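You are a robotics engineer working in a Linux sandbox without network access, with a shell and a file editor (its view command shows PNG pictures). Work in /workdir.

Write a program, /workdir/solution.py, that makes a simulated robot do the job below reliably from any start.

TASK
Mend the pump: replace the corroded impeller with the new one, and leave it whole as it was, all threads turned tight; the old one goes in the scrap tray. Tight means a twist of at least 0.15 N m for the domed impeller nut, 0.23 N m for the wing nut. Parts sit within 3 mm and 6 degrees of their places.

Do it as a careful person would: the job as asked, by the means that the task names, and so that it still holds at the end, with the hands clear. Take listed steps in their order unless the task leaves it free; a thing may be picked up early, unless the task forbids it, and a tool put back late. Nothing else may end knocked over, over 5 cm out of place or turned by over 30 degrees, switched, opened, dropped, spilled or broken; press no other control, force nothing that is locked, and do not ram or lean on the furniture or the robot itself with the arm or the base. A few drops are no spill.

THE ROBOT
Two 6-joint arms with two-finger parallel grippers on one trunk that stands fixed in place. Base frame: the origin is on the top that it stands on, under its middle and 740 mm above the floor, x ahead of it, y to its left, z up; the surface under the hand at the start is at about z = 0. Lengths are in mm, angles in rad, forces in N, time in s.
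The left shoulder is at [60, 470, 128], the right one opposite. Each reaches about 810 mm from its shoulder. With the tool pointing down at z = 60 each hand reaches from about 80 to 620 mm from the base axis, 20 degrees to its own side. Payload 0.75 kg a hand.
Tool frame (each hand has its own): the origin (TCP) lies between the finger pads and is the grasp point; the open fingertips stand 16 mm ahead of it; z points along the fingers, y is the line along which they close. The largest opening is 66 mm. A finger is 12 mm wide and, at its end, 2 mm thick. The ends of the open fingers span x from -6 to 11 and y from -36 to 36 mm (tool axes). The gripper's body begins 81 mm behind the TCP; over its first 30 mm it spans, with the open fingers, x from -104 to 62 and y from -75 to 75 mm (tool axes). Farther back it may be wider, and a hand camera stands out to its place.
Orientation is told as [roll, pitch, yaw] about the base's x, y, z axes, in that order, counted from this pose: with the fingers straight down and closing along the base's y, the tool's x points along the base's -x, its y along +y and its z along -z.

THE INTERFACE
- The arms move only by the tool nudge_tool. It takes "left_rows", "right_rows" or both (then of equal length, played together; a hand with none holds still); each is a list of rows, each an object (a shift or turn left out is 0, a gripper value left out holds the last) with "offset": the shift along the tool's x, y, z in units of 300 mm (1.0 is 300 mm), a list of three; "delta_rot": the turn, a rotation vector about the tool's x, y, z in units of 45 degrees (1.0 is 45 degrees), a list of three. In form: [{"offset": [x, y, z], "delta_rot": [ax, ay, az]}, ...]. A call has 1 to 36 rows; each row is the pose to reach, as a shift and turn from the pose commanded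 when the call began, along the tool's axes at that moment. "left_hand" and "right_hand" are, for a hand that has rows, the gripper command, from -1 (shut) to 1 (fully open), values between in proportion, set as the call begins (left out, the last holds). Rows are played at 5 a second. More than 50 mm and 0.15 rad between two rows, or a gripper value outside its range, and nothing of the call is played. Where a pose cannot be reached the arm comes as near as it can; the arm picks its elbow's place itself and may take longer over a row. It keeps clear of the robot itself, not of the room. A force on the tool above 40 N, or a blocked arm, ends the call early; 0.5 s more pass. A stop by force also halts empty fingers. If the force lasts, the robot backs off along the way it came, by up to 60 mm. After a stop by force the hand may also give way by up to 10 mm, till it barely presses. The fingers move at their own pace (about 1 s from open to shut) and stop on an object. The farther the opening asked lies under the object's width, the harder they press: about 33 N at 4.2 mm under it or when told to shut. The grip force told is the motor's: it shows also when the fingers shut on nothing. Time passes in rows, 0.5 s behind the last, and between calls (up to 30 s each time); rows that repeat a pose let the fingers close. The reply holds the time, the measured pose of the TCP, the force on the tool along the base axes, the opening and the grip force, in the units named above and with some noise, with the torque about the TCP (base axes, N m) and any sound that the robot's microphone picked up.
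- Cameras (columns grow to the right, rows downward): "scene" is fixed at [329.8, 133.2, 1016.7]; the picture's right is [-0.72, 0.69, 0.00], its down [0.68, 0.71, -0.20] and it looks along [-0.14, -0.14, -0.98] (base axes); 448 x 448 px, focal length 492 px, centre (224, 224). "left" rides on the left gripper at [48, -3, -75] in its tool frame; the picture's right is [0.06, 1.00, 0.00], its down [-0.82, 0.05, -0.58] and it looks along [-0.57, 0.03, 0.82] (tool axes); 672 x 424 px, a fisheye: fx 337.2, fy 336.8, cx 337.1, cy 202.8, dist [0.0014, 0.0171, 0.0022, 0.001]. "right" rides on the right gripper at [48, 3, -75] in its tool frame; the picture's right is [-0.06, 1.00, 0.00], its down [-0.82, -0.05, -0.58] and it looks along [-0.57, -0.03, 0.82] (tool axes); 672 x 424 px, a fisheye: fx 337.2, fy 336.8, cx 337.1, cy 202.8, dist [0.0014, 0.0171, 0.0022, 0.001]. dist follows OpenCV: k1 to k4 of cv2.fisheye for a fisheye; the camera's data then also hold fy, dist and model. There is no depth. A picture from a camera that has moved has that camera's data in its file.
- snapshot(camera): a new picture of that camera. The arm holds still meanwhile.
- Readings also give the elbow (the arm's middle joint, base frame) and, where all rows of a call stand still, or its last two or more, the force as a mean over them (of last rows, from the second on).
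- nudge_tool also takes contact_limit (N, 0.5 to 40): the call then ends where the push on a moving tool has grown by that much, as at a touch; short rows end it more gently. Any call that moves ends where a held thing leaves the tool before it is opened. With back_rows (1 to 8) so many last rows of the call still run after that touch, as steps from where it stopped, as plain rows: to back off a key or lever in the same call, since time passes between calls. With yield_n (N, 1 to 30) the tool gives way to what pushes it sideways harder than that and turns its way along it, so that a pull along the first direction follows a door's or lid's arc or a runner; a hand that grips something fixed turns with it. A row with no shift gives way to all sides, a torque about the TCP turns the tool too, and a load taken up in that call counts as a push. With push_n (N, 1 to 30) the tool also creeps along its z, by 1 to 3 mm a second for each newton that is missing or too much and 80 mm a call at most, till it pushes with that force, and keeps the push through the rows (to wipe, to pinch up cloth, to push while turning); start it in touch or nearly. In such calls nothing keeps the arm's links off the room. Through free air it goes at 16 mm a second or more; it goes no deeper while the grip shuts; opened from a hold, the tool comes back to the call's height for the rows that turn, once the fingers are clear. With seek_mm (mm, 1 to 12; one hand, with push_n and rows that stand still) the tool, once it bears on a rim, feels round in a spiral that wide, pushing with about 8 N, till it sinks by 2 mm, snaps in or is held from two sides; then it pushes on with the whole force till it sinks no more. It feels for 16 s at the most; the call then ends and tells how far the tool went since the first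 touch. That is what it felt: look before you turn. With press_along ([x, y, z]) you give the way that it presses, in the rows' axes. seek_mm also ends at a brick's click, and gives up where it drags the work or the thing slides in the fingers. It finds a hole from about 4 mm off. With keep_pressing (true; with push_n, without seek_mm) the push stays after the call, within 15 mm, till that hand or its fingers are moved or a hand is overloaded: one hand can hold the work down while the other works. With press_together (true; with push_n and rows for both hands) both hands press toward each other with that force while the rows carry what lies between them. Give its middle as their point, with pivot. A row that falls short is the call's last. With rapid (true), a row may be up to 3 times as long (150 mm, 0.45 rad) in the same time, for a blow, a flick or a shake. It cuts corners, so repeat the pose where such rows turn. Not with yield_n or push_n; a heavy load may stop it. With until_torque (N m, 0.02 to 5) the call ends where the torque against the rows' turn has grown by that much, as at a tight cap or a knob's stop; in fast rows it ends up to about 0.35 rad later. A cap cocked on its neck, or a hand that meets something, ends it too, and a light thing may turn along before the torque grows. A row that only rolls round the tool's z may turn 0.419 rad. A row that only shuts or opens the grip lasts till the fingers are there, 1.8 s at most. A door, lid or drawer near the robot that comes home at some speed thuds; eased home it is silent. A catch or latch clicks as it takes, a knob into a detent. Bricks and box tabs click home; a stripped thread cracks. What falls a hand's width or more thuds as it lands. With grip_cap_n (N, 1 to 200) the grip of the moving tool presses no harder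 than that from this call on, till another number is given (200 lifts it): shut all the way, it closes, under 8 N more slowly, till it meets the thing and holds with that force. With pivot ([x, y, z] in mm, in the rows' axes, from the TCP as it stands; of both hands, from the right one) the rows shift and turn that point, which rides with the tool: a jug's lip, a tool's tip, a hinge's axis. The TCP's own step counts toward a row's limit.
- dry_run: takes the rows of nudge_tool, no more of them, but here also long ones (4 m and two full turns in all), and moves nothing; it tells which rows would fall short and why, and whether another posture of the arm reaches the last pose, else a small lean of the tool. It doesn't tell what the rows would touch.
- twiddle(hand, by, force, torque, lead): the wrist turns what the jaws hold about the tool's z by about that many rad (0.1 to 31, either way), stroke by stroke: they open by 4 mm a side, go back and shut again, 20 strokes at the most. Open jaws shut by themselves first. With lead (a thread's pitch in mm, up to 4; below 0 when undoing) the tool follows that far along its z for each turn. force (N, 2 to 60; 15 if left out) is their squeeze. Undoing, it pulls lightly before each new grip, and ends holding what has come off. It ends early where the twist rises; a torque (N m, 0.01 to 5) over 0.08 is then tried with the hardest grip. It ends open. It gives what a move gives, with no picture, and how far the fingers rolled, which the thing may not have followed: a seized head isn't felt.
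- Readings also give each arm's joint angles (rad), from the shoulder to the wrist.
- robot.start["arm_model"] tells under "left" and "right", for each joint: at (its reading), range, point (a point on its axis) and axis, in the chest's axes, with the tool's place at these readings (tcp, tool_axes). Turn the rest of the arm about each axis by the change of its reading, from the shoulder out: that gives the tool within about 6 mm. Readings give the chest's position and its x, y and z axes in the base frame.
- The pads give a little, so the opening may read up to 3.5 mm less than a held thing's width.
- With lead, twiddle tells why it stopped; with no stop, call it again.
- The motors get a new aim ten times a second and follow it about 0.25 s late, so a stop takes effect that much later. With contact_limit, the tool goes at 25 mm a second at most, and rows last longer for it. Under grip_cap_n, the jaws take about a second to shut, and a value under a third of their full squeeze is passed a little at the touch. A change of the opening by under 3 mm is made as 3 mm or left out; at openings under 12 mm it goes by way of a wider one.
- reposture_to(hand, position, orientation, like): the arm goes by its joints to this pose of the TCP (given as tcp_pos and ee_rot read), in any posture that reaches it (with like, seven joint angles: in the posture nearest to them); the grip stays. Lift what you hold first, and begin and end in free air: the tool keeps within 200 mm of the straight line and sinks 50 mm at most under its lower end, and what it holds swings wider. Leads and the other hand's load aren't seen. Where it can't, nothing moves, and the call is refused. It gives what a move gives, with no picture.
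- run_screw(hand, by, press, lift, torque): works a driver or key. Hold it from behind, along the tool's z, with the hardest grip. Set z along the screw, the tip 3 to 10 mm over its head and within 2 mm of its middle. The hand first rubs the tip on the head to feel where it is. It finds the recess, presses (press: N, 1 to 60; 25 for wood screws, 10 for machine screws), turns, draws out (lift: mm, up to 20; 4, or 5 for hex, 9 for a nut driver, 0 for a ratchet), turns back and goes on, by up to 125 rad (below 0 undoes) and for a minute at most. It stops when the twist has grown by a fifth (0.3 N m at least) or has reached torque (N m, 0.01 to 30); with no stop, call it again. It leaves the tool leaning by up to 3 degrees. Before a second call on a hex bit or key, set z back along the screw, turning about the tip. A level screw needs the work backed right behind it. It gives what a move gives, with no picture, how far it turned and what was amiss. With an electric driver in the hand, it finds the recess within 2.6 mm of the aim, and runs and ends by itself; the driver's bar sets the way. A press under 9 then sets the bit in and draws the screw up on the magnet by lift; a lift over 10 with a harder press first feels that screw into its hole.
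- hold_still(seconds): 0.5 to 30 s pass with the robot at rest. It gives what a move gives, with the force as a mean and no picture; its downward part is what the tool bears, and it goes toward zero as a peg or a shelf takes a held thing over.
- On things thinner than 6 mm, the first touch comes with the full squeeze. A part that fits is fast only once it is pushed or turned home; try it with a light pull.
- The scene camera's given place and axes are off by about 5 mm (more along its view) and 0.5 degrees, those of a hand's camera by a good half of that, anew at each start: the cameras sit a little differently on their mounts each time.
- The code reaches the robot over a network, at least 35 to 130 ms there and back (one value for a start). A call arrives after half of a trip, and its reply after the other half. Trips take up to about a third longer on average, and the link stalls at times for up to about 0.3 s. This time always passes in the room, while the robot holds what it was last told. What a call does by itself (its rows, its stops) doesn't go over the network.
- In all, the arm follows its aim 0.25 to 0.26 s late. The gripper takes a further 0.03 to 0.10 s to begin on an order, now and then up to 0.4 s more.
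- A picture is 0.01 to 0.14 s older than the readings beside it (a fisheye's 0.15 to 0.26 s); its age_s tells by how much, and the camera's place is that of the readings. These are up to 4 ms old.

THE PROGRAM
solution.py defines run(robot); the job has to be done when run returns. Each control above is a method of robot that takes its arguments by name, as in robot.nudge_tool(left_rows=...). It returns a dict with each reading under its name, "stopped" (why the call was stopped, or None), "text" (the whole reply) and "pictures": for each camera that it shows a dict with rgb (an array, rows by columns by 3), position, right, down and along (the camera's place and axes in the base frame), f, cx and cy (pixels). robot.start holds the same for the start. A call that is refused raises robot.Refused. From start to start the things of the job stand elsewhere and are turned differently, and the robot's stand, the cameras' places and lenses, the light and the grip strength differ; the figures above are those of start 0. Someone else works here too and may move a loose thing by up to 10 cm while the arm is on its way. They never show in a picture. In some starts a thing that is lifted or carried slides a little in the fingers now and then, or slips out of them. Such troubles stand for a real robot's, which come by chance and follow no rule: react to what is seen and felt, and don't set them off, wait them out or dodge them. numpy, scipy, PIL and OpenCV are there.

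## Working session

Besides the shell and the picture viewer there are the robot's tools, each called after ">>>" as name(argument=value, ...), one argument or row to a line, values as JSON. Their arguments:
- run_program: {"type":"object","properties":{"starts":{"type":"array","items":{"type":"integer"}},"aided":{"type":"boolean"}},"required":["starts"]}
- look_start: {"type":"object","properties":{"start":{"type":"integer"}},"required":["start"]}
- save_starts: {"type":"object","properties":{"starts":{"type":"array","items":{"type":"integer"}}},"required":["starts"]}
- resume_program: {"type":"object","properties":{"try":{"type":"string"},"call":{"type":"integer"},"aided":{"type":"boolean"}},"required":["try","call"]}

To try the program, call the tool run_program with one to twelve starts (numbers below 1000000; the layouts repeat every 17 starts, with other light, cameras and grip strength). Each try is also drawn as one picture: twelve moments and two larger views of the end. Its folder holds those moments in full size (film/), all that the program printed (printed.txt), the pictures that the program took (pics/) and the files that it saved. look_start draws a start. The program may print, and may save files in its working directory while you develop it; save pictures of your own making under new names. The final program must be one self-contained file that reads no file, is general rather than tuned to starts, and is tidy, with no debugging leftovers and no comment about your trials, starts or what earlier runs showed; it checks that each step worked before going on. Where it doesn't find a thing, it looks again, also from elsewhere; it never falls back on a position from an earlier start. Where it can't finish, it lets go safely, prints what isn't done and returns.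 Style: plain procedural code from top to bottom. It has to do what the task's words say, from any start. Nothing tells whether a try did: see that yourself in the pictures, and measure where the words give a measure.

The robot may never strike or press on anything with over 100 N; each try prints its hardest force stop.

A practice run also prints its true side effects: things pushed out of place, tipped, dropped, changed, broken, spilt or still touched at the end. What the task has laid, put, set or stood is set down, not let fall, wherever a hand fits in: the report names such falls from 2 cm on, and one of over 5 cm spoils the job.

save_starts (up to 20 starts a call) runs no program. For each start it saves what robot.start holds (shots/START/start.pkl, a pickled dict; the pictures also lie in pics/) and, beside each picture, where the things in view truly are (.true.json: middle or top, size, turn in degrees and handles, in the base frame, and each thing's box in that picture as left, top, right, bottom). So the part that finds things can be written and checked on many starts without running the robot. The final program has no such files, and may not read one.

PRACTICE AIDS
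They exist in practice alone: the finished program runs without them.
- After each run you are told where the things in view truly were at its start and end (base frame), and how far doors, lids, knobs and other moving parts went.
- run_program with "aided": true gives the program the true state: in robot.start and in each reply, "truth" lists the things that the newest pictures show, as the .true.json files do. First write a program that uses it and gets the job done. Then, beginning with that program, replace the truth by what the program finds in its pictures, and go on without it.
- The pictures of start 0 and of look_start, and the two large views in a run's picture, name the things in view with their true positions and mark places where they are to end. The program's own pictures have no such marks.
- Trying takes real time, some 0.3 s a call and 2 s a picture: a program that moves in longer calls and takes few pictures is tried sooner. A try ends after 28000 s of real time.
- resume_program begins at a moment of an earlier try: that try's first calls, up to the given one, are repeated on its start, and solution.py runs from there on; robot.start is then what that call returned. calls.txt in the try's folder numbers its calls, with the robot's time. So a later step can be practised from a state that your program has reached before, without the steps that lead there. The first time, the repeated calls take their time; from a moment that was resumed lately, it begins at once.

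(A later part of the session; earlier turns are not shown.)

View /tmp/m.png

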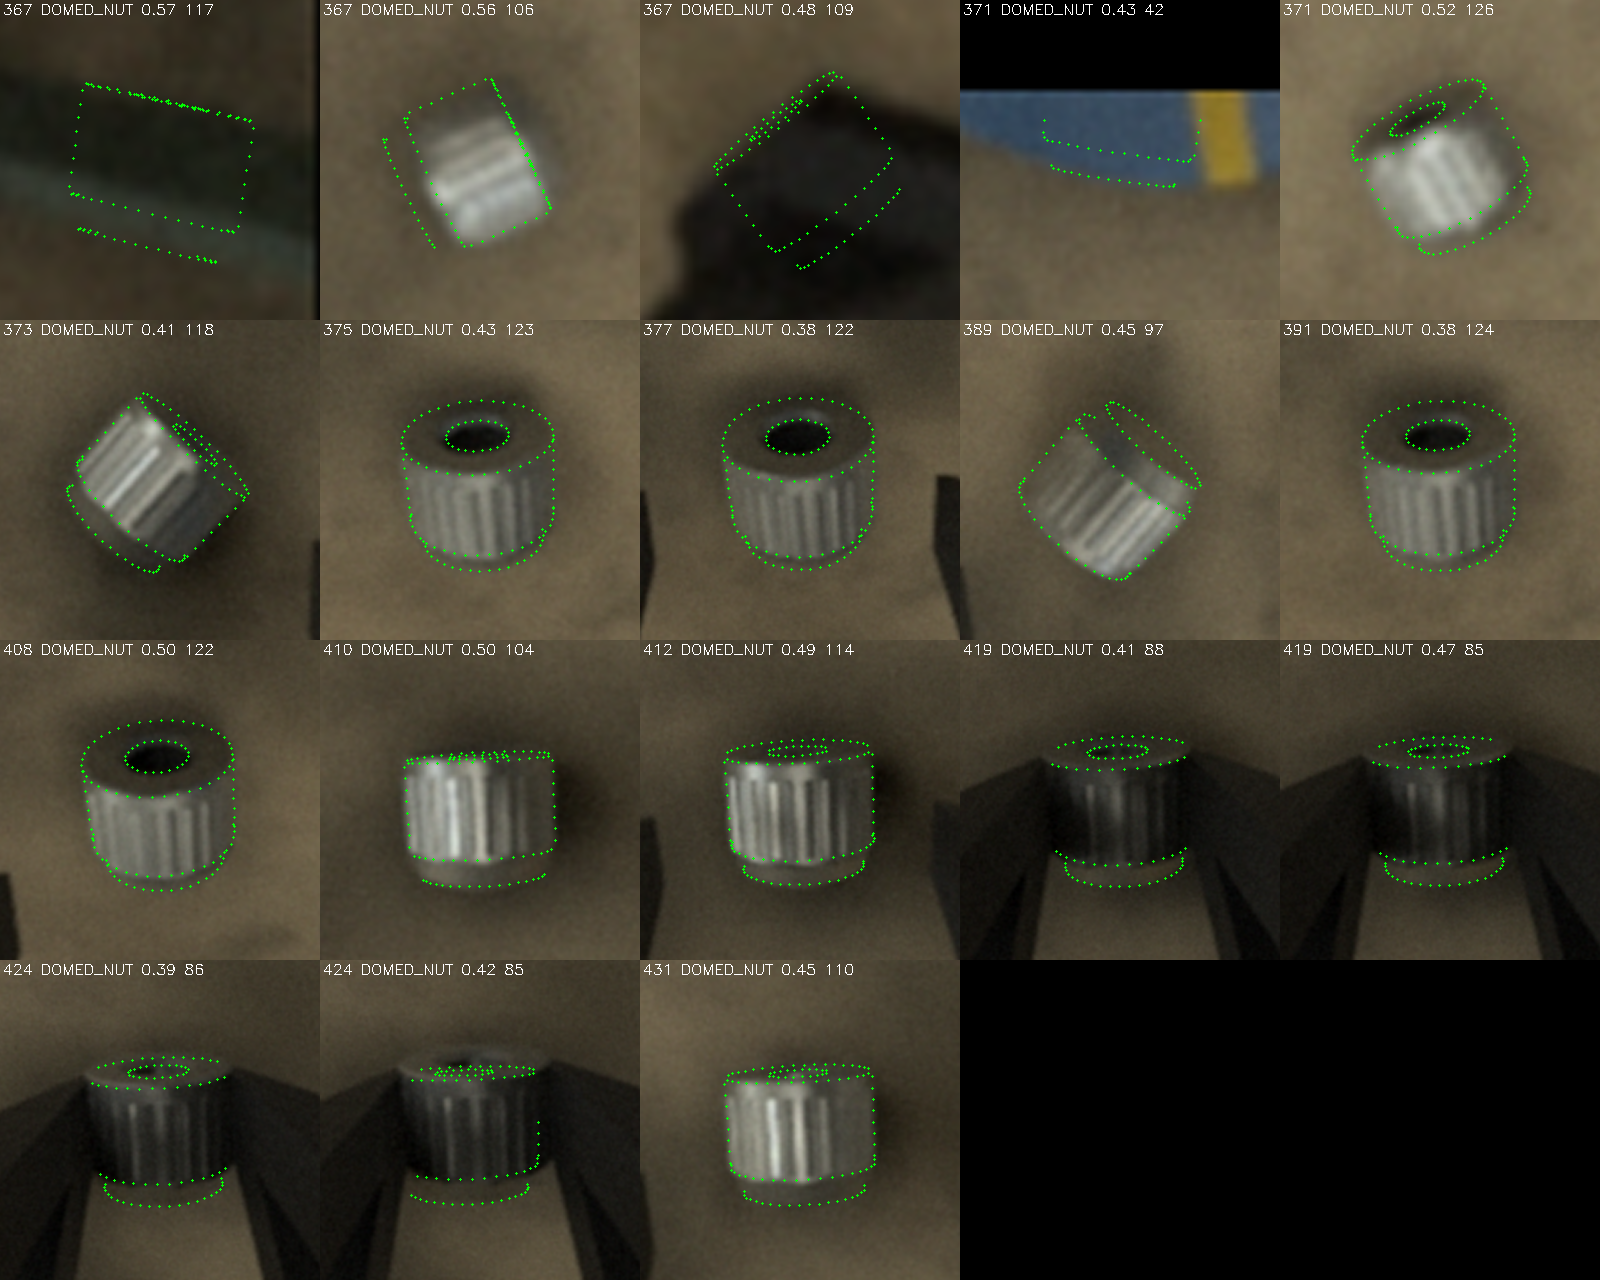

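```bash
cd /workdir; ls; ls dev; wc -l dev/core.py dev/main.py
```

```text
dev
pics
runs
shots
solution.py
start0
ba.py
ba1.py
ba2.py
ba3.py
ba4.py
ba5.py
base.py
build.sh
core.py
core_025.py
core_026.py
core_ctx3.py
dbg.py
dbg_ctx3.py
e1.py
e2.py
e3.py
e4.py
fing.py
fing2.py
fit1.py
fit2.py
fit3.py
lg.sh
main.py
main_025.py
main_026.py
mont.py
o2.py
off.py
prog.py
s1.py
s2.py
s3.py
s4.py
s5.py
s6.py
s7.py
s8.py
s9.py
startpics.pkl
vf.py
vis.py
x1.py
x10.py
x11.py
x12.py
x13.py
x14.py
x15.py
x2.py
x20.py
x21.py
x3.py
x4.py
x5.py
x6.py
x7.py
x8.py
x9.py
xdrop.py
xlib.py
  654 dev/core.py
 1003 dev/main.py
 1657 total
```

```bash
cd /workdir/dev; cat core.py
```

```text
"""Mend the pump: swap the corroded impeller for the new one and close the pump again."""
from types import SimpleNamespace

import cv2
import numpy as np
from numpy.linalg import inv, norm
from scipy.spatial import ConvexHull, cKDTree
from scipy.spatial.transform import Rotation

PI = np.pi
HANDS = ('left', 'right')
DOWN = np.diag([-1.0, 1.0, -1.0])
O = (0, 0)
JOINTS = [0, 1, 3, 4, 5, 6]
FRICTION = np.array([4.2, 8.0, 8.0, 3.0, 2.5, 4.0]) * 1e-3
S = SimpleNamespace()


class Failed(Exception):
    """A step that could not be done."""


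class Mishap(Exception):
    """Something went wrong that another try may mend."""


# ---------------------------------------------------------------- poses

def rot(v):
    return cv2.Rodrigues(np.array(v, float))[0]


def rotvec(R):
    return Rotation.from_matrix(R).as_rotvec()


def frame(p=(0, 0, 0), R=np.eye(3)):
    T = np.eye(4)
    T[:3, :3], T[:3, 3] = R, p
    return T


def upright(p, yaw=0.0):
    return frame(p, rot([0, 0, yaw]))


def downward(p, yaw=0.0):
    return frame(p, rot([0, 0, yaw]) @ DOWN)


def apply(T, P):
    return np.asarray(P, float) @ T[:3, :3].T + T[:3, 3]


def squared(M):
    u, _, v = np.linalg.svd(M)
    return u @ v


def twist(x, c=np.zeros(3)):
    """Shift x[:3] and turn x[3:] about the point c."""
    R = rot(x[3:])
    return frame(c - R @ c + x[:3], R)


def untwist(T, c=np.zeros(3)):
    return np.r_[apply(T, c) - c, rotvec(T[:3, :3])]


def gap(T, goal):
    """The shift and turn from T to the goal, in the base's axes."""
    return np.r_[goal[:3, 3] - T[:3, 3], rotvec(goal[:3, :3] @ T[:3, :3].T)]


def wrap(a, period=2 * PI):
    return (a + period / 2) % period - period / 2


def heading(T):
    """Yaw of a frame, upright or downward, taken from its y axis."""
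    return np.arctan2(-T[0, 1], T[1, 1])


def lean(T):
    return np.arccos(np.clip(T[2, 2], -1, 1))


def raised(T, dz):
    return frame([0, 0, dz]) @ T


def backed(T, d):
    return T @ frame([0, 0, -d])


def at_height(T, z):
    return raised(T, z - T[2, 3])


def swung(T, yaw):
    """The pose turned about the vertical through its origin."""
    return frame(T[:3, 3], rot([0, 0, yaw]) @ T[:3, :3])


# ---------------------------------------------------------------- shapes
# An outline is an array of points with their tangents; a solid is a set of bounding planes.

def arc(c, r, z, n, a0=0.0, a1=2 * PI):
    a = a0 + (a1 - a0) * (np.arange(n) + 0.5) / n
    return np.c_[c[0] + r * np.cos(a), c[1] + r * np.sin(a), np.full(n, z), -np.sin(a), np.cos(a), np.zeros(n)]


def line(a, b, n):
    a, b = np.array(a, float), np.array(b, float)
    return np.c_[a + np.outer((np.arange(n) + 0.5) / n, b - a), np.tile((b - a) / norm(b - a), (n, 1))]


def chain(points, n):
    return np.vstack([line(a, b, n) for a, b in zip(points, points[1:])])


def loop(xy, z, n):
    return np.vstack([line([*xy[i - 1], z], [*xy[i], z], n) for i in range(len(xy))])


def corners(x0, x1, y0, y1):
    return np.array([[x0, y0], [x1, y0], [x1, y1], [x0, y1]], float)


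def lozenge(z, big=43.2, small=11.2):
    b = np.arccos((big - small) / STUD)
    c, s = np.cos(b), np.sin(b)
    half = np.vstack([arc((STUD, 0), small, z, 10, -b, b), line([STUD + small * c, small * s, z], [big * c, big * s, z], 20),
                      arc((0, 0), big, z, 22, b, PI - b), line([-big * c, big * s, z], [-STUD - small * c, small * s, z], 20)])
    return np.vstack([half, half * [-1, -1, 1, -1, -1, 1]])


def solid(P, grow=-0.5):
    planes = np.unique(np.round(ConvexHull(np.array(P, float)).equations, 4), axis=0)
    planes[:, 3] -= grow
    return planes


def prism(xy, z0, z1, grow=-0.5):
    return solid([[p[0], p[1], z] for p in xy for z in (z0, z1)], grow)


def drum(c, r, z0, z1, grow=-0.5):
    return prism(arc(c, r, 0, 20), z0, z1, grow)


def moved_edges(T, M):
    return np.c_[apply(T, M[:, :3]), M[:, 3:] @ T[:3, :3].T]


def repeated(M, n):
    """An outline n times round the z axis."""
    return np.vstack([moved_edges(upright([0, 0, 0], 2 * PI * k / n), M) for k in range(n)])


def moved_solids(T, solids):
    back = inv(T)
    return [planes @ back for planes in solids]


def hidden(P, eye, solids):
    """Which of the points P a solid hides from the eye."""
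    out = np.zeros(len(P), bool)
    for planes in solids:
        a, b = P @ planes[:, :3].T + planes[:, 3], eye @ planes[:, :3].T + planes[:, 3]
        t = a / np.where(a == b, 1e-9, a - b)
        enter = np.where((a > 0) & (b <= 0), t, 0).max(1)
        leave = np.where((a <= 0) & (b > 0), t, 1).min(1)
        out |= (enter < leave) & ~((a > 0) & (b > 0)).any(1)
    return out


def shape(edges, solids=(), posts=(), middle=(0, 0, 0)):
    """A thing's edges, what of it blocks the view, and its round posts (x, y, radius, foot, top)."""
    return SimpleNamespace(edges=np.vstack(edges), solids=list(solids), posts=list(posts), middle=np.array(middle, float))


def joined(*placed):
    """Several shapes, each with its pose, as one."""
    return shape([moved_edges(T, s.edges) for s, T in placed],
                 [p for s, T in placed for p in moved_solids(T, s.solids)],
                 [(*apply(T, [x, y, 0])[:2], r, z0 + T[2, 3], z1 + T[2, 3]) for s, T in placed for x, y, r, z0, z1 in s.posts],
                 apply(placed[0][1], placed[0][0].middle))


def finger_edges(width):
    out = []
    for s in (-1, 1):
        y = s * width / 2
        out += [line([8.3, y, 16.3], [-1.25, y, 16.3], 14)[1:-1], line([-1.25, y, 16.3], [-19.67, y + s * 5.12, -35], 30),
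                line([8.5, y + s * 2.03, 16.3], [15.77, y + s * 17.99, -20], 24)]
    return shape(out)


def finger_solids(width, grow=1.0):
    front = [(8.5, 0, 16.3), (-1.3, 0, 16.3), (8.5, 2, 16.3), (-1.3, 2, 16.3), (-24, 6, -47), (-24, 29, -47), (21, 29, -47), (21, 6, -47)]
    root = [(x, d, z) for x, z in ((-24, -47), (21, -47), (30, -55), (30, -81), (-24, -81)) for d in (6, 33)]
    return [solid([(x, s * (width / 2 + d), z) for x, d, z in part], grow) for s in (-1, 1) for part in (front, root)]


# ---------------------------------------------------------------- pictures

def project(pic, P):
    """Pixels of points given in the camera's axes."""
    P = np.atleast_2d(P)
    if pic.dist is None:
        return P[:, :2] / np.maximum(P[:, 2:], 1e-3) * pic.f + pic.centre
    r = np.hypot(P[:, 0], P[:, 1]) + 1e-9
    a = np.arctan2(r, P[:, 2])
    return P[:, :2] * (a * np.polyval(pic.dist, a * a) / r)[:, None] * pic.f + pic.centre


def sight(pic, uv):
    """Unit rays of pixels, in the camera's axes."""
    m = (np.atleast_2d(uv) - pic.centre) / pic.f
    if pic.dist is None:
        return np.c_[m, np.ones(len(m))] / np.sqrt(1 + (m * m).sum(1))[:, None]
    a = r = norm(m, axis=1) + 1e-9
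    for _ in range(8):
        a = r / np.polyval(pic.dist, a * a)
    return np.c_[m * (np.sin(a) / r)[:, None], np.cos(a)]


def on_level(pic, uv, z):
    """Where the rays of pixels meet the height z."""
    d = sight(pic, uv) @ pic.pose[:3, :3].T
    return pic.pose[:3, 3] + d * ((z - pic.pose[2, 3]) / np.minimum(d[:, 2], -1e-3))[:, None]


def in_picture(pic, uv, margin=3):
    return ((uv > margin) & (uv < np.array(pic.rgb.shape[1::-1]) - 1 - margin)).all(1)


def picture(raw, hand=None):
    pic = SimpleNamespace(rgb=np.asarray(raw['rgb']), hand=hand, centre=np.array([raw['cx'], raw['cy']]),
                          blocks=[], grain=None, tints=None)
    pic.f = np.array([raw['f'], raw.get('fy', raw['f'])])
    pic.dist = np.r_[np.array(raw['dist'])[::-1], 1.0] if 'dist' in raw else None
    pic.pose = pic.told = frame(raw['position'], squared(np.array([raw['right'], raw['down'], raw['along']]).T))
    pic.tones = cv2.GaussianBlur(16 * np.sqrt(pic.rgb.astype(np.float32) + 4), (0, 0), 0.7)
    if hand:
        pic.q, pic.width = S.arms[hand].q, S.now[hand + '_width']
        place_camera(pic)
    return pic


def place_camera(pic):
    """Give a hand's picture its camera pose by the present calibration."""
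    pic.pose = camera_pose(pic, S.x)
    pic.mount = mount(pic.hand, S.x)
    pic.tool = pic.pose @ inv(pic.mount)
    pic.blocks = moved_solids(inv(pic.mount), finger_solids(pic.width))


def snapshot(camera):
    raw = S.robot.snapshot(camera=camera)['pictures'][camera]
    return picture(raw, camera if camera in HANDS else None)


def outline(eye, thing):
    """A thing's edges, with the flanks of its round posts as the eye sees them."""
    parts = [thing.edges]
    for x, y, r, z0, z1 in thing.posts:
        d = eye[:2] - [x, y]
        if norm(d) > 1.3 * r:
            for a in np.arctan2(d[1], d[0]) + np.array([-1, 1]) * np.arccos(r / norm(d)):
                p = [x + r * np.cos(a), y + r * np.sin(a)]
                parts.append(line([*p, z0], [*p, z1], 8))
    return np.vstack(parts)


def in_view(pic, T, thing):
    """The outline of a thing at T (in the camera's axes) that this picture can show."""
    eye = inv(T)[:3, 3]
    M = outline(eye, thing)
    uv, _, stretch = drawn(pic, T, M)
    M = M[in_picture(pic, uv) & (stretch * norm(M[:, :3] - eye, axis=1) > 0.25 * pic.f[0])]
    return M[~hidden(M[:, :3], eye, thing.solids + moved_solids(inv(T), pic.blocks))]


def drawn(pic, T, M):
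    """Pixels, normals and pixels per millimetre of an outline."""
    P = apply(T, M[:, :3])
    uv = project(pic, P)
    t = (project(pic, P + 0.1 * M[:, 3:] @ T[:3, :3].T) - uv) * 10
    stretch = norm(t, axis=1) + 1e-9
    return uv, np.c_[-t[:, 1], t[:, 0]] / stretch[:, None], stretch


def nearest_edges(pic, uv, n, sigma):
    """Distance along each normal to the likeliest edge, and a weight for it."""
    reach = int(2.5 * sigma + 2)
    s = np.arange(-reach, reach + 0.1, 0.5)
    cut = 0
    for side in (-1.5, 0, 1.5):
        q = (uv[:, None] + s[None, :, None] * n[:, None] + side * (n[:, ::-1] * [1, -1])[:, None]).astype(np.float32)
        cut = cut + cv2.remap(pic.tones, q[..., 0], q[..., 1], cv2.INTER_LINEAR, borderMode=cv2.BORDER_REPLICATE) / 3
    s, m = s[2:-2], norm(cut[:, 4:] - cut[:, :-4], axis=2) / 2
    mid = m[:, 1:-1]
    merit = np.where((mid >= m[:, :-2]) & (mid > m[:, 2:]) & (mid > 2.5), np.sqrt(mid) * np.exp(-0.5 * (s[1:-1] / sigma) ** 2), 0)
    i, j = np.arange(len(uv)), merit.argmax(1) + 1
    a, b, c = m[i, j - 1], m[i, j], m[i, j + 1]
    weight = np.where(merit.max(1) > 0, np.minimum(b / 12, 1), 0)
    return np.where(weight > 0, s[j] + 0.25 * (a - c) / np.minimum(a - 2 * b + c, -1e-6), 0), weight


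def refine(pic, T, thing, spread, sigmas=(3, 2, 1.5, 1, 1, 1), about=None):
    """Fit the pose T (in the camera's axes) of a thing to the picture's edges; spread is its doubt about the pose `about`."""
    c = thing.middle
    prior = inv(np.diag(np.square(spread)) if np.ndim(spread) == 1 else spread)
    back = inv(T if about is None else about)
    steps = np.diag([1e-2] * 3 + [1e-4] * 3)
    for sigma in sigmas:
        M = in_view(pic, T, thing)
        if len(M) < 12:
            return SimpleNamespace(T=T, score=0.0, count=0, merit=0.0)
        uv, n, _ = drawn(pic, T, M)
        off, weight = nearest_edges(pic, uv, n, sigma)
        J = np.array([((project(pic, apply(T @ twist(e, c), M[:, :3])) - uv) * n).sum(1) / e.sum() for e in steps]).T
        x0, x = untwist(back @ T, c), np.zeros(6)
        for _ in range(5):
            w = 0.5 * weight / (1 + ((off - J @ x) / (0.5 * sigma)) ** 2) / sigma ** 2
            info = J.T @ (J * w[:, None])
            x = np.linalg.solve(info + prior, J.T @ (w * off) - prior @ x0)
        T = T @ twist(x, c)
    score = np.mean(np.sqrt(weight) * np.exp(-0.5 * ((off - J @ x) / 0.7) ** 2))
    return SimpleNamespace(T=T, score=score, count=len(M), merit=(score - 0.25) * len(M), info=info, edges=M)


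def best_shifts(pic, T, thing, reach, keep=1):
    """Slide a thing's outline over the picture: the best matches, each as (merit, pose)."""
    if pic.grain is None:
        gx, gy = (cv2.Sobel(pic.tones, cv2.CV_32F, *d) / 8 for d in ((1, 0), (0, 1)))
        a, b, c = (gx * gx).sum(2), (gx * gy).sum(2), (gy * gy).sum(2)
        pic.grain = cv2.GaussianBlur(np.dstack([a - c, 2 * b]) / (a + c + 30)[..., None], (0, 0), 1.2)
    M = in_view(pic, T, thing)
    if len(M) < 12:
        return []
    uv, n, _ = drawn(pic, T, M[::1 + len(M) // 200])
    grain = cv2.copyMakeBorder(pic.grain, reach, reach, reach, reach, cv2.BORDER_CONSTANT)
    size = 2 * reach + 1
    merit = np.zeros((size, size), np.float32)
    for (u, v), (a, b) in zip(np.round(uv).astype(int), n):
        merit += grain[v:v + size, u:u + size] @ np.float32([a * a - b * b, 2 * a * b]) / len(uv)
    out, middle = [], apply(T, thing.middle)
    for _ in range(keep):
        v, u = np.unravel_index(merit.argmax(), merit.shape)
        ray = sight(pic, project(pic, middle) + [u - reach, v - reach])[0]
        out.append((merit[v, u] * np.sqrt(len(M)), frame(ray * norm(middle) - middle) @ T))
        merit[max(v - 4, 0):v + 5, max(u - 4, 0):u + 5] = -1
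    return out


def search(pic, guesses, thing, reach, spread, tries=4):
    """The best fit of a thing near any of the guessed poses (in the camera's axes)."""
    found = sorted((m for T in guesses for m in best_shifts(pic, T, thing, reach, 2)), key=lambda m: -m[0])
    fits = [refine(pic, T, thing, spread, (4, 3, 2, 1.5, 1, 1, 1)) for _, T in found[:tries]]
    return max(fits, key=lambda f: f.merit, default=SimpleNamespace(T=guesses[0], score=0.0, count=0, merit=0.0))


# ---------------------------------------------------------------- the arms
# S.x holds, for each arm, six joint offsets, two sags and six errors of the camera's mount; then the pump's x, y and yaw.

def forward(hand, q):
    """The tool's pose at these joint angles, and its Jacobian."""
    arm = S.arms[hand]
    T, axes = S.chest, []
    for axis, point, turn in zip(arm.axes, arm.points, q - arm.at):
        axes.append((T[:3, :3] @ axis, apply(T, point)))
        T = T @ twist(np.r_[0, 0, 0, axis * turn], point)
    T = T @ arm.tool
    a, p = np.array(axes).transpose(1, 0, 2)
    return T, np.hstack([np.cross(a, T[:3, 3] - p), a]).T


def read_joints(hand):
    """Joint angles from the pose reading, which is finer than the joints' own."""
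    goal = read_pose(hand)
    q = np.array(S.now[hand + '_joint angles'])[JOINTS]
    weights = np.array([1, 1, 1, 100, 100, 100])
    for _ in range(3):
        T, J = forward(hand, q)
        J = J * weights[:, None]
        q = q + np.linalg.solve(J.T @ J + 100 * np.eye(6), J.T @ (gap(T, goal) * weights))
    return q


def read_pose(hand):
    return frame(S.now[hand + '_tcp_pos'], Rotation.from_euler('xyz', S.now[hand + '_ee_rot']).as_matrix() @ DOWN)


def true_pose(hand, q, x):
    """The tool's pose and Jacobian at these readings, with the joints' offsets and sag."""
    own = x[14 * HANDS.index(hand):]
    q = q + own[:6]
    lever = forward(hand, q)[1][2, 1:3] / 400
    return forward(hand, q + np.r_[0, own[6:8] * lever, 0, 0, 0])


def mount(hand, x):
    return twist(x[14 * HANDS.index(hand) + 8:][:6], S.arms[hand].mount[:3, 3]) @ S.arms[hand].mount


def camera_pose(pic, x):
    read = pic.told @ inv(S.arms[pic.hand].mount)
    return true_pose(pic.hand, pic.q, x)[0] @ inv(forward(pic.hand, pic.q)[0]) @ read @ mount(pic.hand, x)


def tool(hand):
    return true_pose(hand, S.arms[hand].q, S.x)[0]


def pump_pose(x=None):
    x = S.x if x is None else x
    return upright([x[28], x[29], 0], x[30])


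def foresee(expect, c):
    """How the pose expect(x) changes with the calibration, as twists about c."""
    T = expect(S.x)
    back = inv(T)
    steps = np.diag(np.where(np.diag(S.P) > 0.1, 1e-2, 1e-4))
    return T, np.array([untwist(back @ expect(S.x + e), c) / e.sum() for e in steps]).T


def learn(expect, fit, c, slack):
    """Take a fitted pose into the calibration (an iterated Kalman step)."""
    noise = inv(fit.info + np.diag([1e-3] * 3 + [1.0] * 3)) + np.diag(np.square(slack))
    before = S.x
    for _ in range(2):
        T, H = foresee(expect, c)
        gain = S.P @ H.T @ inv(H @ S.P @ H.T + noise)
        S.x = before + gain @ (untwist(inv(T) @ fit.T, c) + H @ (S.x - before))
    S.P = S.P - gain @ H @ S.P


def solve_arm(hand, goal, q):
    """The readings at which the tool truly stands at the goal, going on from q; None if out of reach."""
    for _ in range(25):
        T, J = true_pose(hand, q, S.x)
        miss = gap(T, goal)
        if norm(miss[:3]) < 0.02 and norm(miss[3:]) < 1e-4:
            limits = S.arms[hand].limits
            return q if ((q > limits[:, 0] + 0.04) & (q < limits[:, 1] - 0.04)).all() and q[2] > 0.2 else None
        step = np.linalg.lstsq(J, miss, rcond=None)[0]
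        q = q + step * min(1, 0.4 / np.abs(step).max())
    return None


def call(control, **arguments):
    reply = getattr(S.robot, control)(**arguments)
    S.now.update(reply)
    for hand in HANDS:
        S.arms[hand].q = read_joints(hand)
    return reply


def as_row(T):
    return {'offset': (T[:3, 3] / 300).tolist(), 'delta_rot': (rotvec(T[:3, :3]) / (PI / 4)).tolist()}


def nudge(hand, rows, opening=None, **options):
    if opening is not None:
        options[hand + '_hand'] = float(np.clip(opening / 33 - 1, -1, 1))
    reply = call('nudge_tool', **{hand + '_rows': rows}, **options)
    if reply['stopped']:
        lose_aim(hand)
    part = load(hand)
    if part and reply[hand + '_width'] < 10:
        part.T, part.hand, part.lost = where(part), None, True
        raise Mishap(f'the {part.name} slipped out of the fingers')
    if reply['stopped']:
        raise Mishap(reply['stopped'])
    return reply


def send(hand, aims, **options):
    """Command these joint angles in turn, with rows put in where a step would be too long."""
    arm = S.arms[hand]
    steps = [arm.aim]
    for aim in aims:
        step = gap(forward(hand, steps[-1])[0], forward(hand, aim)[0])
        steps += list(np.linspace(steps[-1], aim, int(max(norm(step[:3]) / 45, norm(step[3:]) / 0.14)) + 2)[1:])
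    for i in range(1, len(steps), 36):
        back = inv(forward(hand, arm.aim)[0])
        reply = nudge(hand, [as_row(back @ forward(hand, aim)[0]) for aim in steps[i:i + 36]], **options)
        arm.aim = steps[i:i + 36][-1]
    return reply


def play(hand, path, free=True, **options):
    """Lead the joints through a path, each commanded ahead by its droop and friction, and learn these from where they end."""
    arm = S.arms[hand]
    start, last, aims, side = arm.q, arm.q, [arm.aim], np.zeros(6)
    for point in path:
        going = np.abs(point - last) > 0.0007
        side, last = np.where(going, np.sign(point - last), side), np.where(going, point, last)
        aims.append(np.where(going, point + arm.lead[:, 0] + side * arm.lead[:, 1], aims[-1]))
    reply = send(hand, aims[1:], **options)
    arm.doubt[:, 0, 0] += 3e-4 ** 2 + (0.008 * np.abs(arm.q - start)[:5].max()) ** 2
    for j in np.flatnonzero(side) if free else []:
        H = np.array([1, side[j]])
        gain = arm.doubt[j] @ H / (H @ arm.doubt[j] @ H + 1.3e-3 ** 2)
        arm.lead[j] += gain * (arm.aim[j] - arm.q[j] - H @ arm.lead[j])
        arm.doubt[j] -= np.outer(gain, H @ arm.doubt[j])
    arm.lead[:, 1] = np.clip(arm.lead[:, 1], 0.3 * FRICTION, 1.8 * FRICTION)
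    return reply


def relax(hand, rows=1, **options):
    """Command the pose that the hand has, so that it presses on nothing."""
    arm = S.arms[hand]
    return send(hand, [arm.q + arm.lead[:, 0]] * rows, **options)


def lose_aim(hand):
    """After a stop the commanded pose is known only roughly."""
    arm = S.arms[hand]
    arm.aim = arm.q + arm.lead[:, 0]
    arm.doubt[:, 0, 0] += 0.01 ** 2


def route(hand, goal, step, start=None, q=None):
    """Joint angles along the straight way to the goal, rolling whichever way the wrist allows; None if there is none."""
    start = tool(hand) if start is None else start
    q = S.arms[hand].q if q is None else q
    D = start[:3, :3].T @ goal[:3, :3]
    roll = np.arctan2(D[1, 0] - D[0, 1], D[0, 0] + D[1, 1])
    tip = rotvec(D @ rot([0, 0, -roll]))
    shift = goal[:3, 3] - start[:3, 3]
    for roll in (roll, roll - np.copysign(2 * PI, roll)):
        n = int(max(norm(shift) / step, np.hypot(norm(tip), roll) / 0.11)) + 1
        path = [q]
        for s in np.arange(1, n + 1) / n:
            between = frame(start[:3, 3] + s * shift, start[:3, :3] @ rot(s * tip) @ rot([0, 0, s * roll]))
            path.append(solve_arm(hand, between, path[-1]))
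            if path[-1] is None:
                break
        else:
            return path[1:]
    return None


def move(hand, goal, step=30.0, **options):
    """Go straight to the goal."""
    path = route(hand, goal, step)
    if path is None:
        raise Mishap(f'the {hand} arm cannot reach {goal[:3, 3].round()}')
    return play(hand, path + path[-1:] * (2 if len(path) > 1 else 1), **options)


def trim(hand, goal, deep, point=(0, 0, 15)):
    """Correct until a point of the tool is over its goal, and within `deep` of its height. The fine part falls to few joints, as each one sticks."""
    arm = S.arms[hand]
    for _ in range(4):
        T, J = true_pose(hand, arm.q, S.x)
        miss = apply(goal, point) - apply(T, point)
        if norm(miss[:2]) > 3.5 or abs(miss[2]) > 5 or norm(gap(T, goal)[3:]) > 0.03:
            move(hand, goal, 8)
        elif norm(miss[:2]) > 0.6 or abs(miss[2]) > deep:
            joints = [3, 4, 1][:2 + int(abs(miss[2]) > deep)]
            swing = (J[:3] + np.cross(J[3:].T, T[:3, :3] @ point).T)[:len(joints), joints]
            step = np.zeros(6)
            step[joints] = np.linalg.solve(swing.T @ swing + 100 * np.eye(len(joints)), swing.T @ miss[:len(joints)])
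            play(hand, [arm.q + step] * 2)
        else:
            return


def spin(hand):
    """Which way the last joint turns when the tool rolls forward."""
    T, J = forward(hand, S.arms[hand].q)
    return np.sign(J[3:, 5] @ T[:3, 2])


def roll(hand, angle, pitch=0.0, step=0.39, wait=0, about=0.0, **options):
    """Roll the tool about a line `about` mm along its x, following a thread of this pitch; a positive angle screws in."""
    arm = S.arms[hand]
    n = int(abs(angle) / step) + 1
    turned = lambda a: twist(np.array([0, 0, a * pitch / (2 * PI), 0, 0, a]), np.array([about, 0, 0]))
    rows = [{'offset': (turned(a)[:3, 3] / 300).tolist(), 'delta_rot': [0, 0, a * 4 / PI]} for a in np.arange(1, n + 1) * angle / n]
    reply = nudge(hand, [{}] * wait + rows, **options)
    goal = forward(hand, arm.aim)[0] @ turned(angle)
    arm.aim = arm.aim + [0, 0, 0, 0, 0, spin(hand) * angle]
    for _ in range(2):
        T, J = forward(hand, arm.aim)
        arm.aim = arm.aim + np.linalg.solve(J, gap(T, goal))
    return reply


def wake(robot):
    S.robot, S.now, S.arms = robot, dict(robot.start), {}
    S.chest = frame(np.round(S.now['chest position']), squared(np.array(S.now['chest axes']).T))
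    for hand in HANDS:
        model = S.now['arm_model'][hand]
        axes, points, at, limits = (np.array(model[k], float)[JOINTS] for k in ('axis', 'point', 'at', 'range'))
        S.arms[hand] = SimpleNamespace(axes=axes / norm(axes, axis=1)[:, None], points=points, at=at, limits=limits,
                                       q=at, aim=at, lead=np.c_[np.zeros(6), FRICTION],
                                       doubt=np.array([np.diag([0.01, 0.3 * f]) ** 2 for f in FRICTION]),
                                       tool=frame(model['tcp'], squared(np.array(model['tool_axes']).T)),
                                       mount=inv(read_pose(hand)) @ picture(S.now['pictures'][hand]).told)
        S.arms[hand].q = S.arms[hand].aim = read_joints(hand)
    S.x, S.dice = np.zeros(31), np.random.default_rng(0)
    S.P = np.diag(np.square(2 * [0.015, 0.015, 0.02, 0.05, 0.05, 0.06, 0.01, 0.01, 2.5, 2.5, 2.5, 0.005, 0.005, 0.005] + [30, 30, 0.2]))


def calibrate_mount(pic):
    """Find how the camera sits on the hand from the outline of the open fingers."""
    fingers = finger_edges(pic.width)
    pic.blocks = []
    fit = search(pic, [frame([0, 0, dz]) @ inv(pic.mount) for dz in (-4, 0, 4)], fingers, 22, [3, 3, 3, 0.006, 0.006, 0.006])
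    if fit.score > 0.6:
        learn(lambda x: inv(mount(pic.hand, x)), fit, fingers.middle, [0.1, 0.1, 0.1, 0.002, 0.002, 0.002])
    return fit.score > 0.6


# ---------------------------------------------------------------- the parts
# The pump's frame: origin on the bench under the shaft, x along the studs, y toward the outlet.

STUD = 58.0
BOLTS = [(a * 55, b * 50.2) for a in (-1, 1) for b in (-1, 1)]
MOTOR = shape([loop(corners(-66.5, 66.5, -61.7, 61.7), z, 24) for z in (0, 6)] + [lozenge(85)[::2]]
              + [loop(arc(c, 6.8, 0, 6, -PI / 6, 11 * PI / 6)[:, :2], 12.2, 2) for c in BOLTS],
              [prism(corners(-66.5, 66.5, -61.7, 61.7), -5, 6, -0.3), drum(O, 44, 6, 85), prism(lozenge(0)[::4], 85, 96),
               prism(corners(-19, 19, -61, -40), 28, 72)], middle=(0, 0, 125))
CASING = shape([lozenge(28.7), arc(O, 17.6, 56.5, 50), arc(O, 13.9, 56.5, 44), loop(corners(-3.1, 3.1, -43.6, -30), 29.8, 4)],
               [prism(lozenge(0)[::4], 0, 6), prism(lozenge(0)[::4], 25.5, 28.7), drum(O, 42, 0, 28.7), drum(O, 17.6, 28, 56.5),
                prism(corners(-10, 10, 40, 66), 5, 25), drum((STUD, 0), 9, 0, 31), drum((-STUD, 0), 9, 0, 31)],
               [(0, 0, 17.6, 31, 55)], (0, 0, 40))
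WING_HUB = shape([arc(O, 8.4, 10.0, 24)], [drum(O, 8.5, 0, 10), prism(corners(-17, 17, -2, 2), 4, 22)], middle=(0, 0, 10))
STUDS = [(STUD, 0), (-STUD, 0)]
FLANGE = shape([lozenge(96, 41.6, 10.8), arc(O, 41.3, 96, 80), arc(O, 35.45, 97.6, 80)] + [arc(c, 2.9, 138.1, 12) for c in STUDS],
               [drum(c, 4, 96, 137.3, -0.3) for c in STUDS], [(*c, 4, 98, 137) for c in STUDS])
SHAFT = shape([arc(O, 13.6, 107.2, 30), arc(O, 6.1, 125.7, 20), arc(O, 2.9, 137.5, 12)],
              [drum(O, 6.1, 96, 125.7, -0.3), drum(O, 4, 96, 136.7, -0.3)], [(0, 0, 6.1, 108, 124.7), (0, 0, 4, 127.7, 136.5)])
EAR = [(5.8, 10.0), (12.3, 21.9), (16.8, 20.7), (16.7, 12.3), (10.9, 4.2)]
WING_NUT = shape([arc(O, r, z, n) for r, n in ((8.3, 40), (4.2, 24)) for z in (0, 10)]
                 + [repeated(chain([(x, y, z) for x, z in EAR], 7), 2) for y in (-1.65, 1.65)]
                 + [repeated(line((x, -1.65, z), (x, 1.65, z), 3), 2) for x, z in EAR[1:4]],
                 [drum(O, 8.3, 0, 10, -0.3)] + [solid([(s * x, y, z) for x, z in EAR for y in (-1.65, 1.65)], -0.3) for s in (-1, 1)],
                 [(0, 0, 8.3, 0, 10)], (0, 0, 10))
DOMED_NUT = shape([arc(O, 10.1, 0, 40), arc(O, 4.2, 0, 24), arc(O, 10.1, 12.8, 40), arc(O, 8.6, 16.6, 40)],
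                  [drum(O, 10.1, 0, 12.8, -0.3), drum(O, 8.6, 12, 16.6, -0.3)], [(0, 0, 10.1, 0, 12.8)], (0, 0, 10))
VANE = np.array([(12.0, 0.25, 10.3), (16.55, 4.35, 10.3), (19.45, 11.85, 10.3), (18.05, 19.6, 10.3)])
KEYWAY = chain([(6, 3, 20.3), (8.4, 3, 20.3), (8.4, -3, 20.3), (6, -3, 20.3)], 4)
BORE = np.vstack([KEYWAY, arc(O, 6.7, 20.3, 24, 0.46, 2 * PI - 0.46)])
IMPELLER = shape([arc(O, 27.55, 3, 70), arc(O, 27.55, 0, 70), arc(O, 11.2, 20.3, 44), BORE, BORE * [1, 1, 0, 1, 1, 1]]
                 + [repeated(chain(VANE, 4) + s * np.pad(np.cross(chain(VANE, 4)[:, 3:], [0, 0, 1.2]), ((0, 0), (0, 3))), 6) for s in (-1, 1)],
                 [drum(O, 11.2, 0, 20.3, -0.3), drum(O, 27.55, 0, 3, -0.3)], [(0, 0, 11.2, 10, 20)], (0, 0, 10))
```

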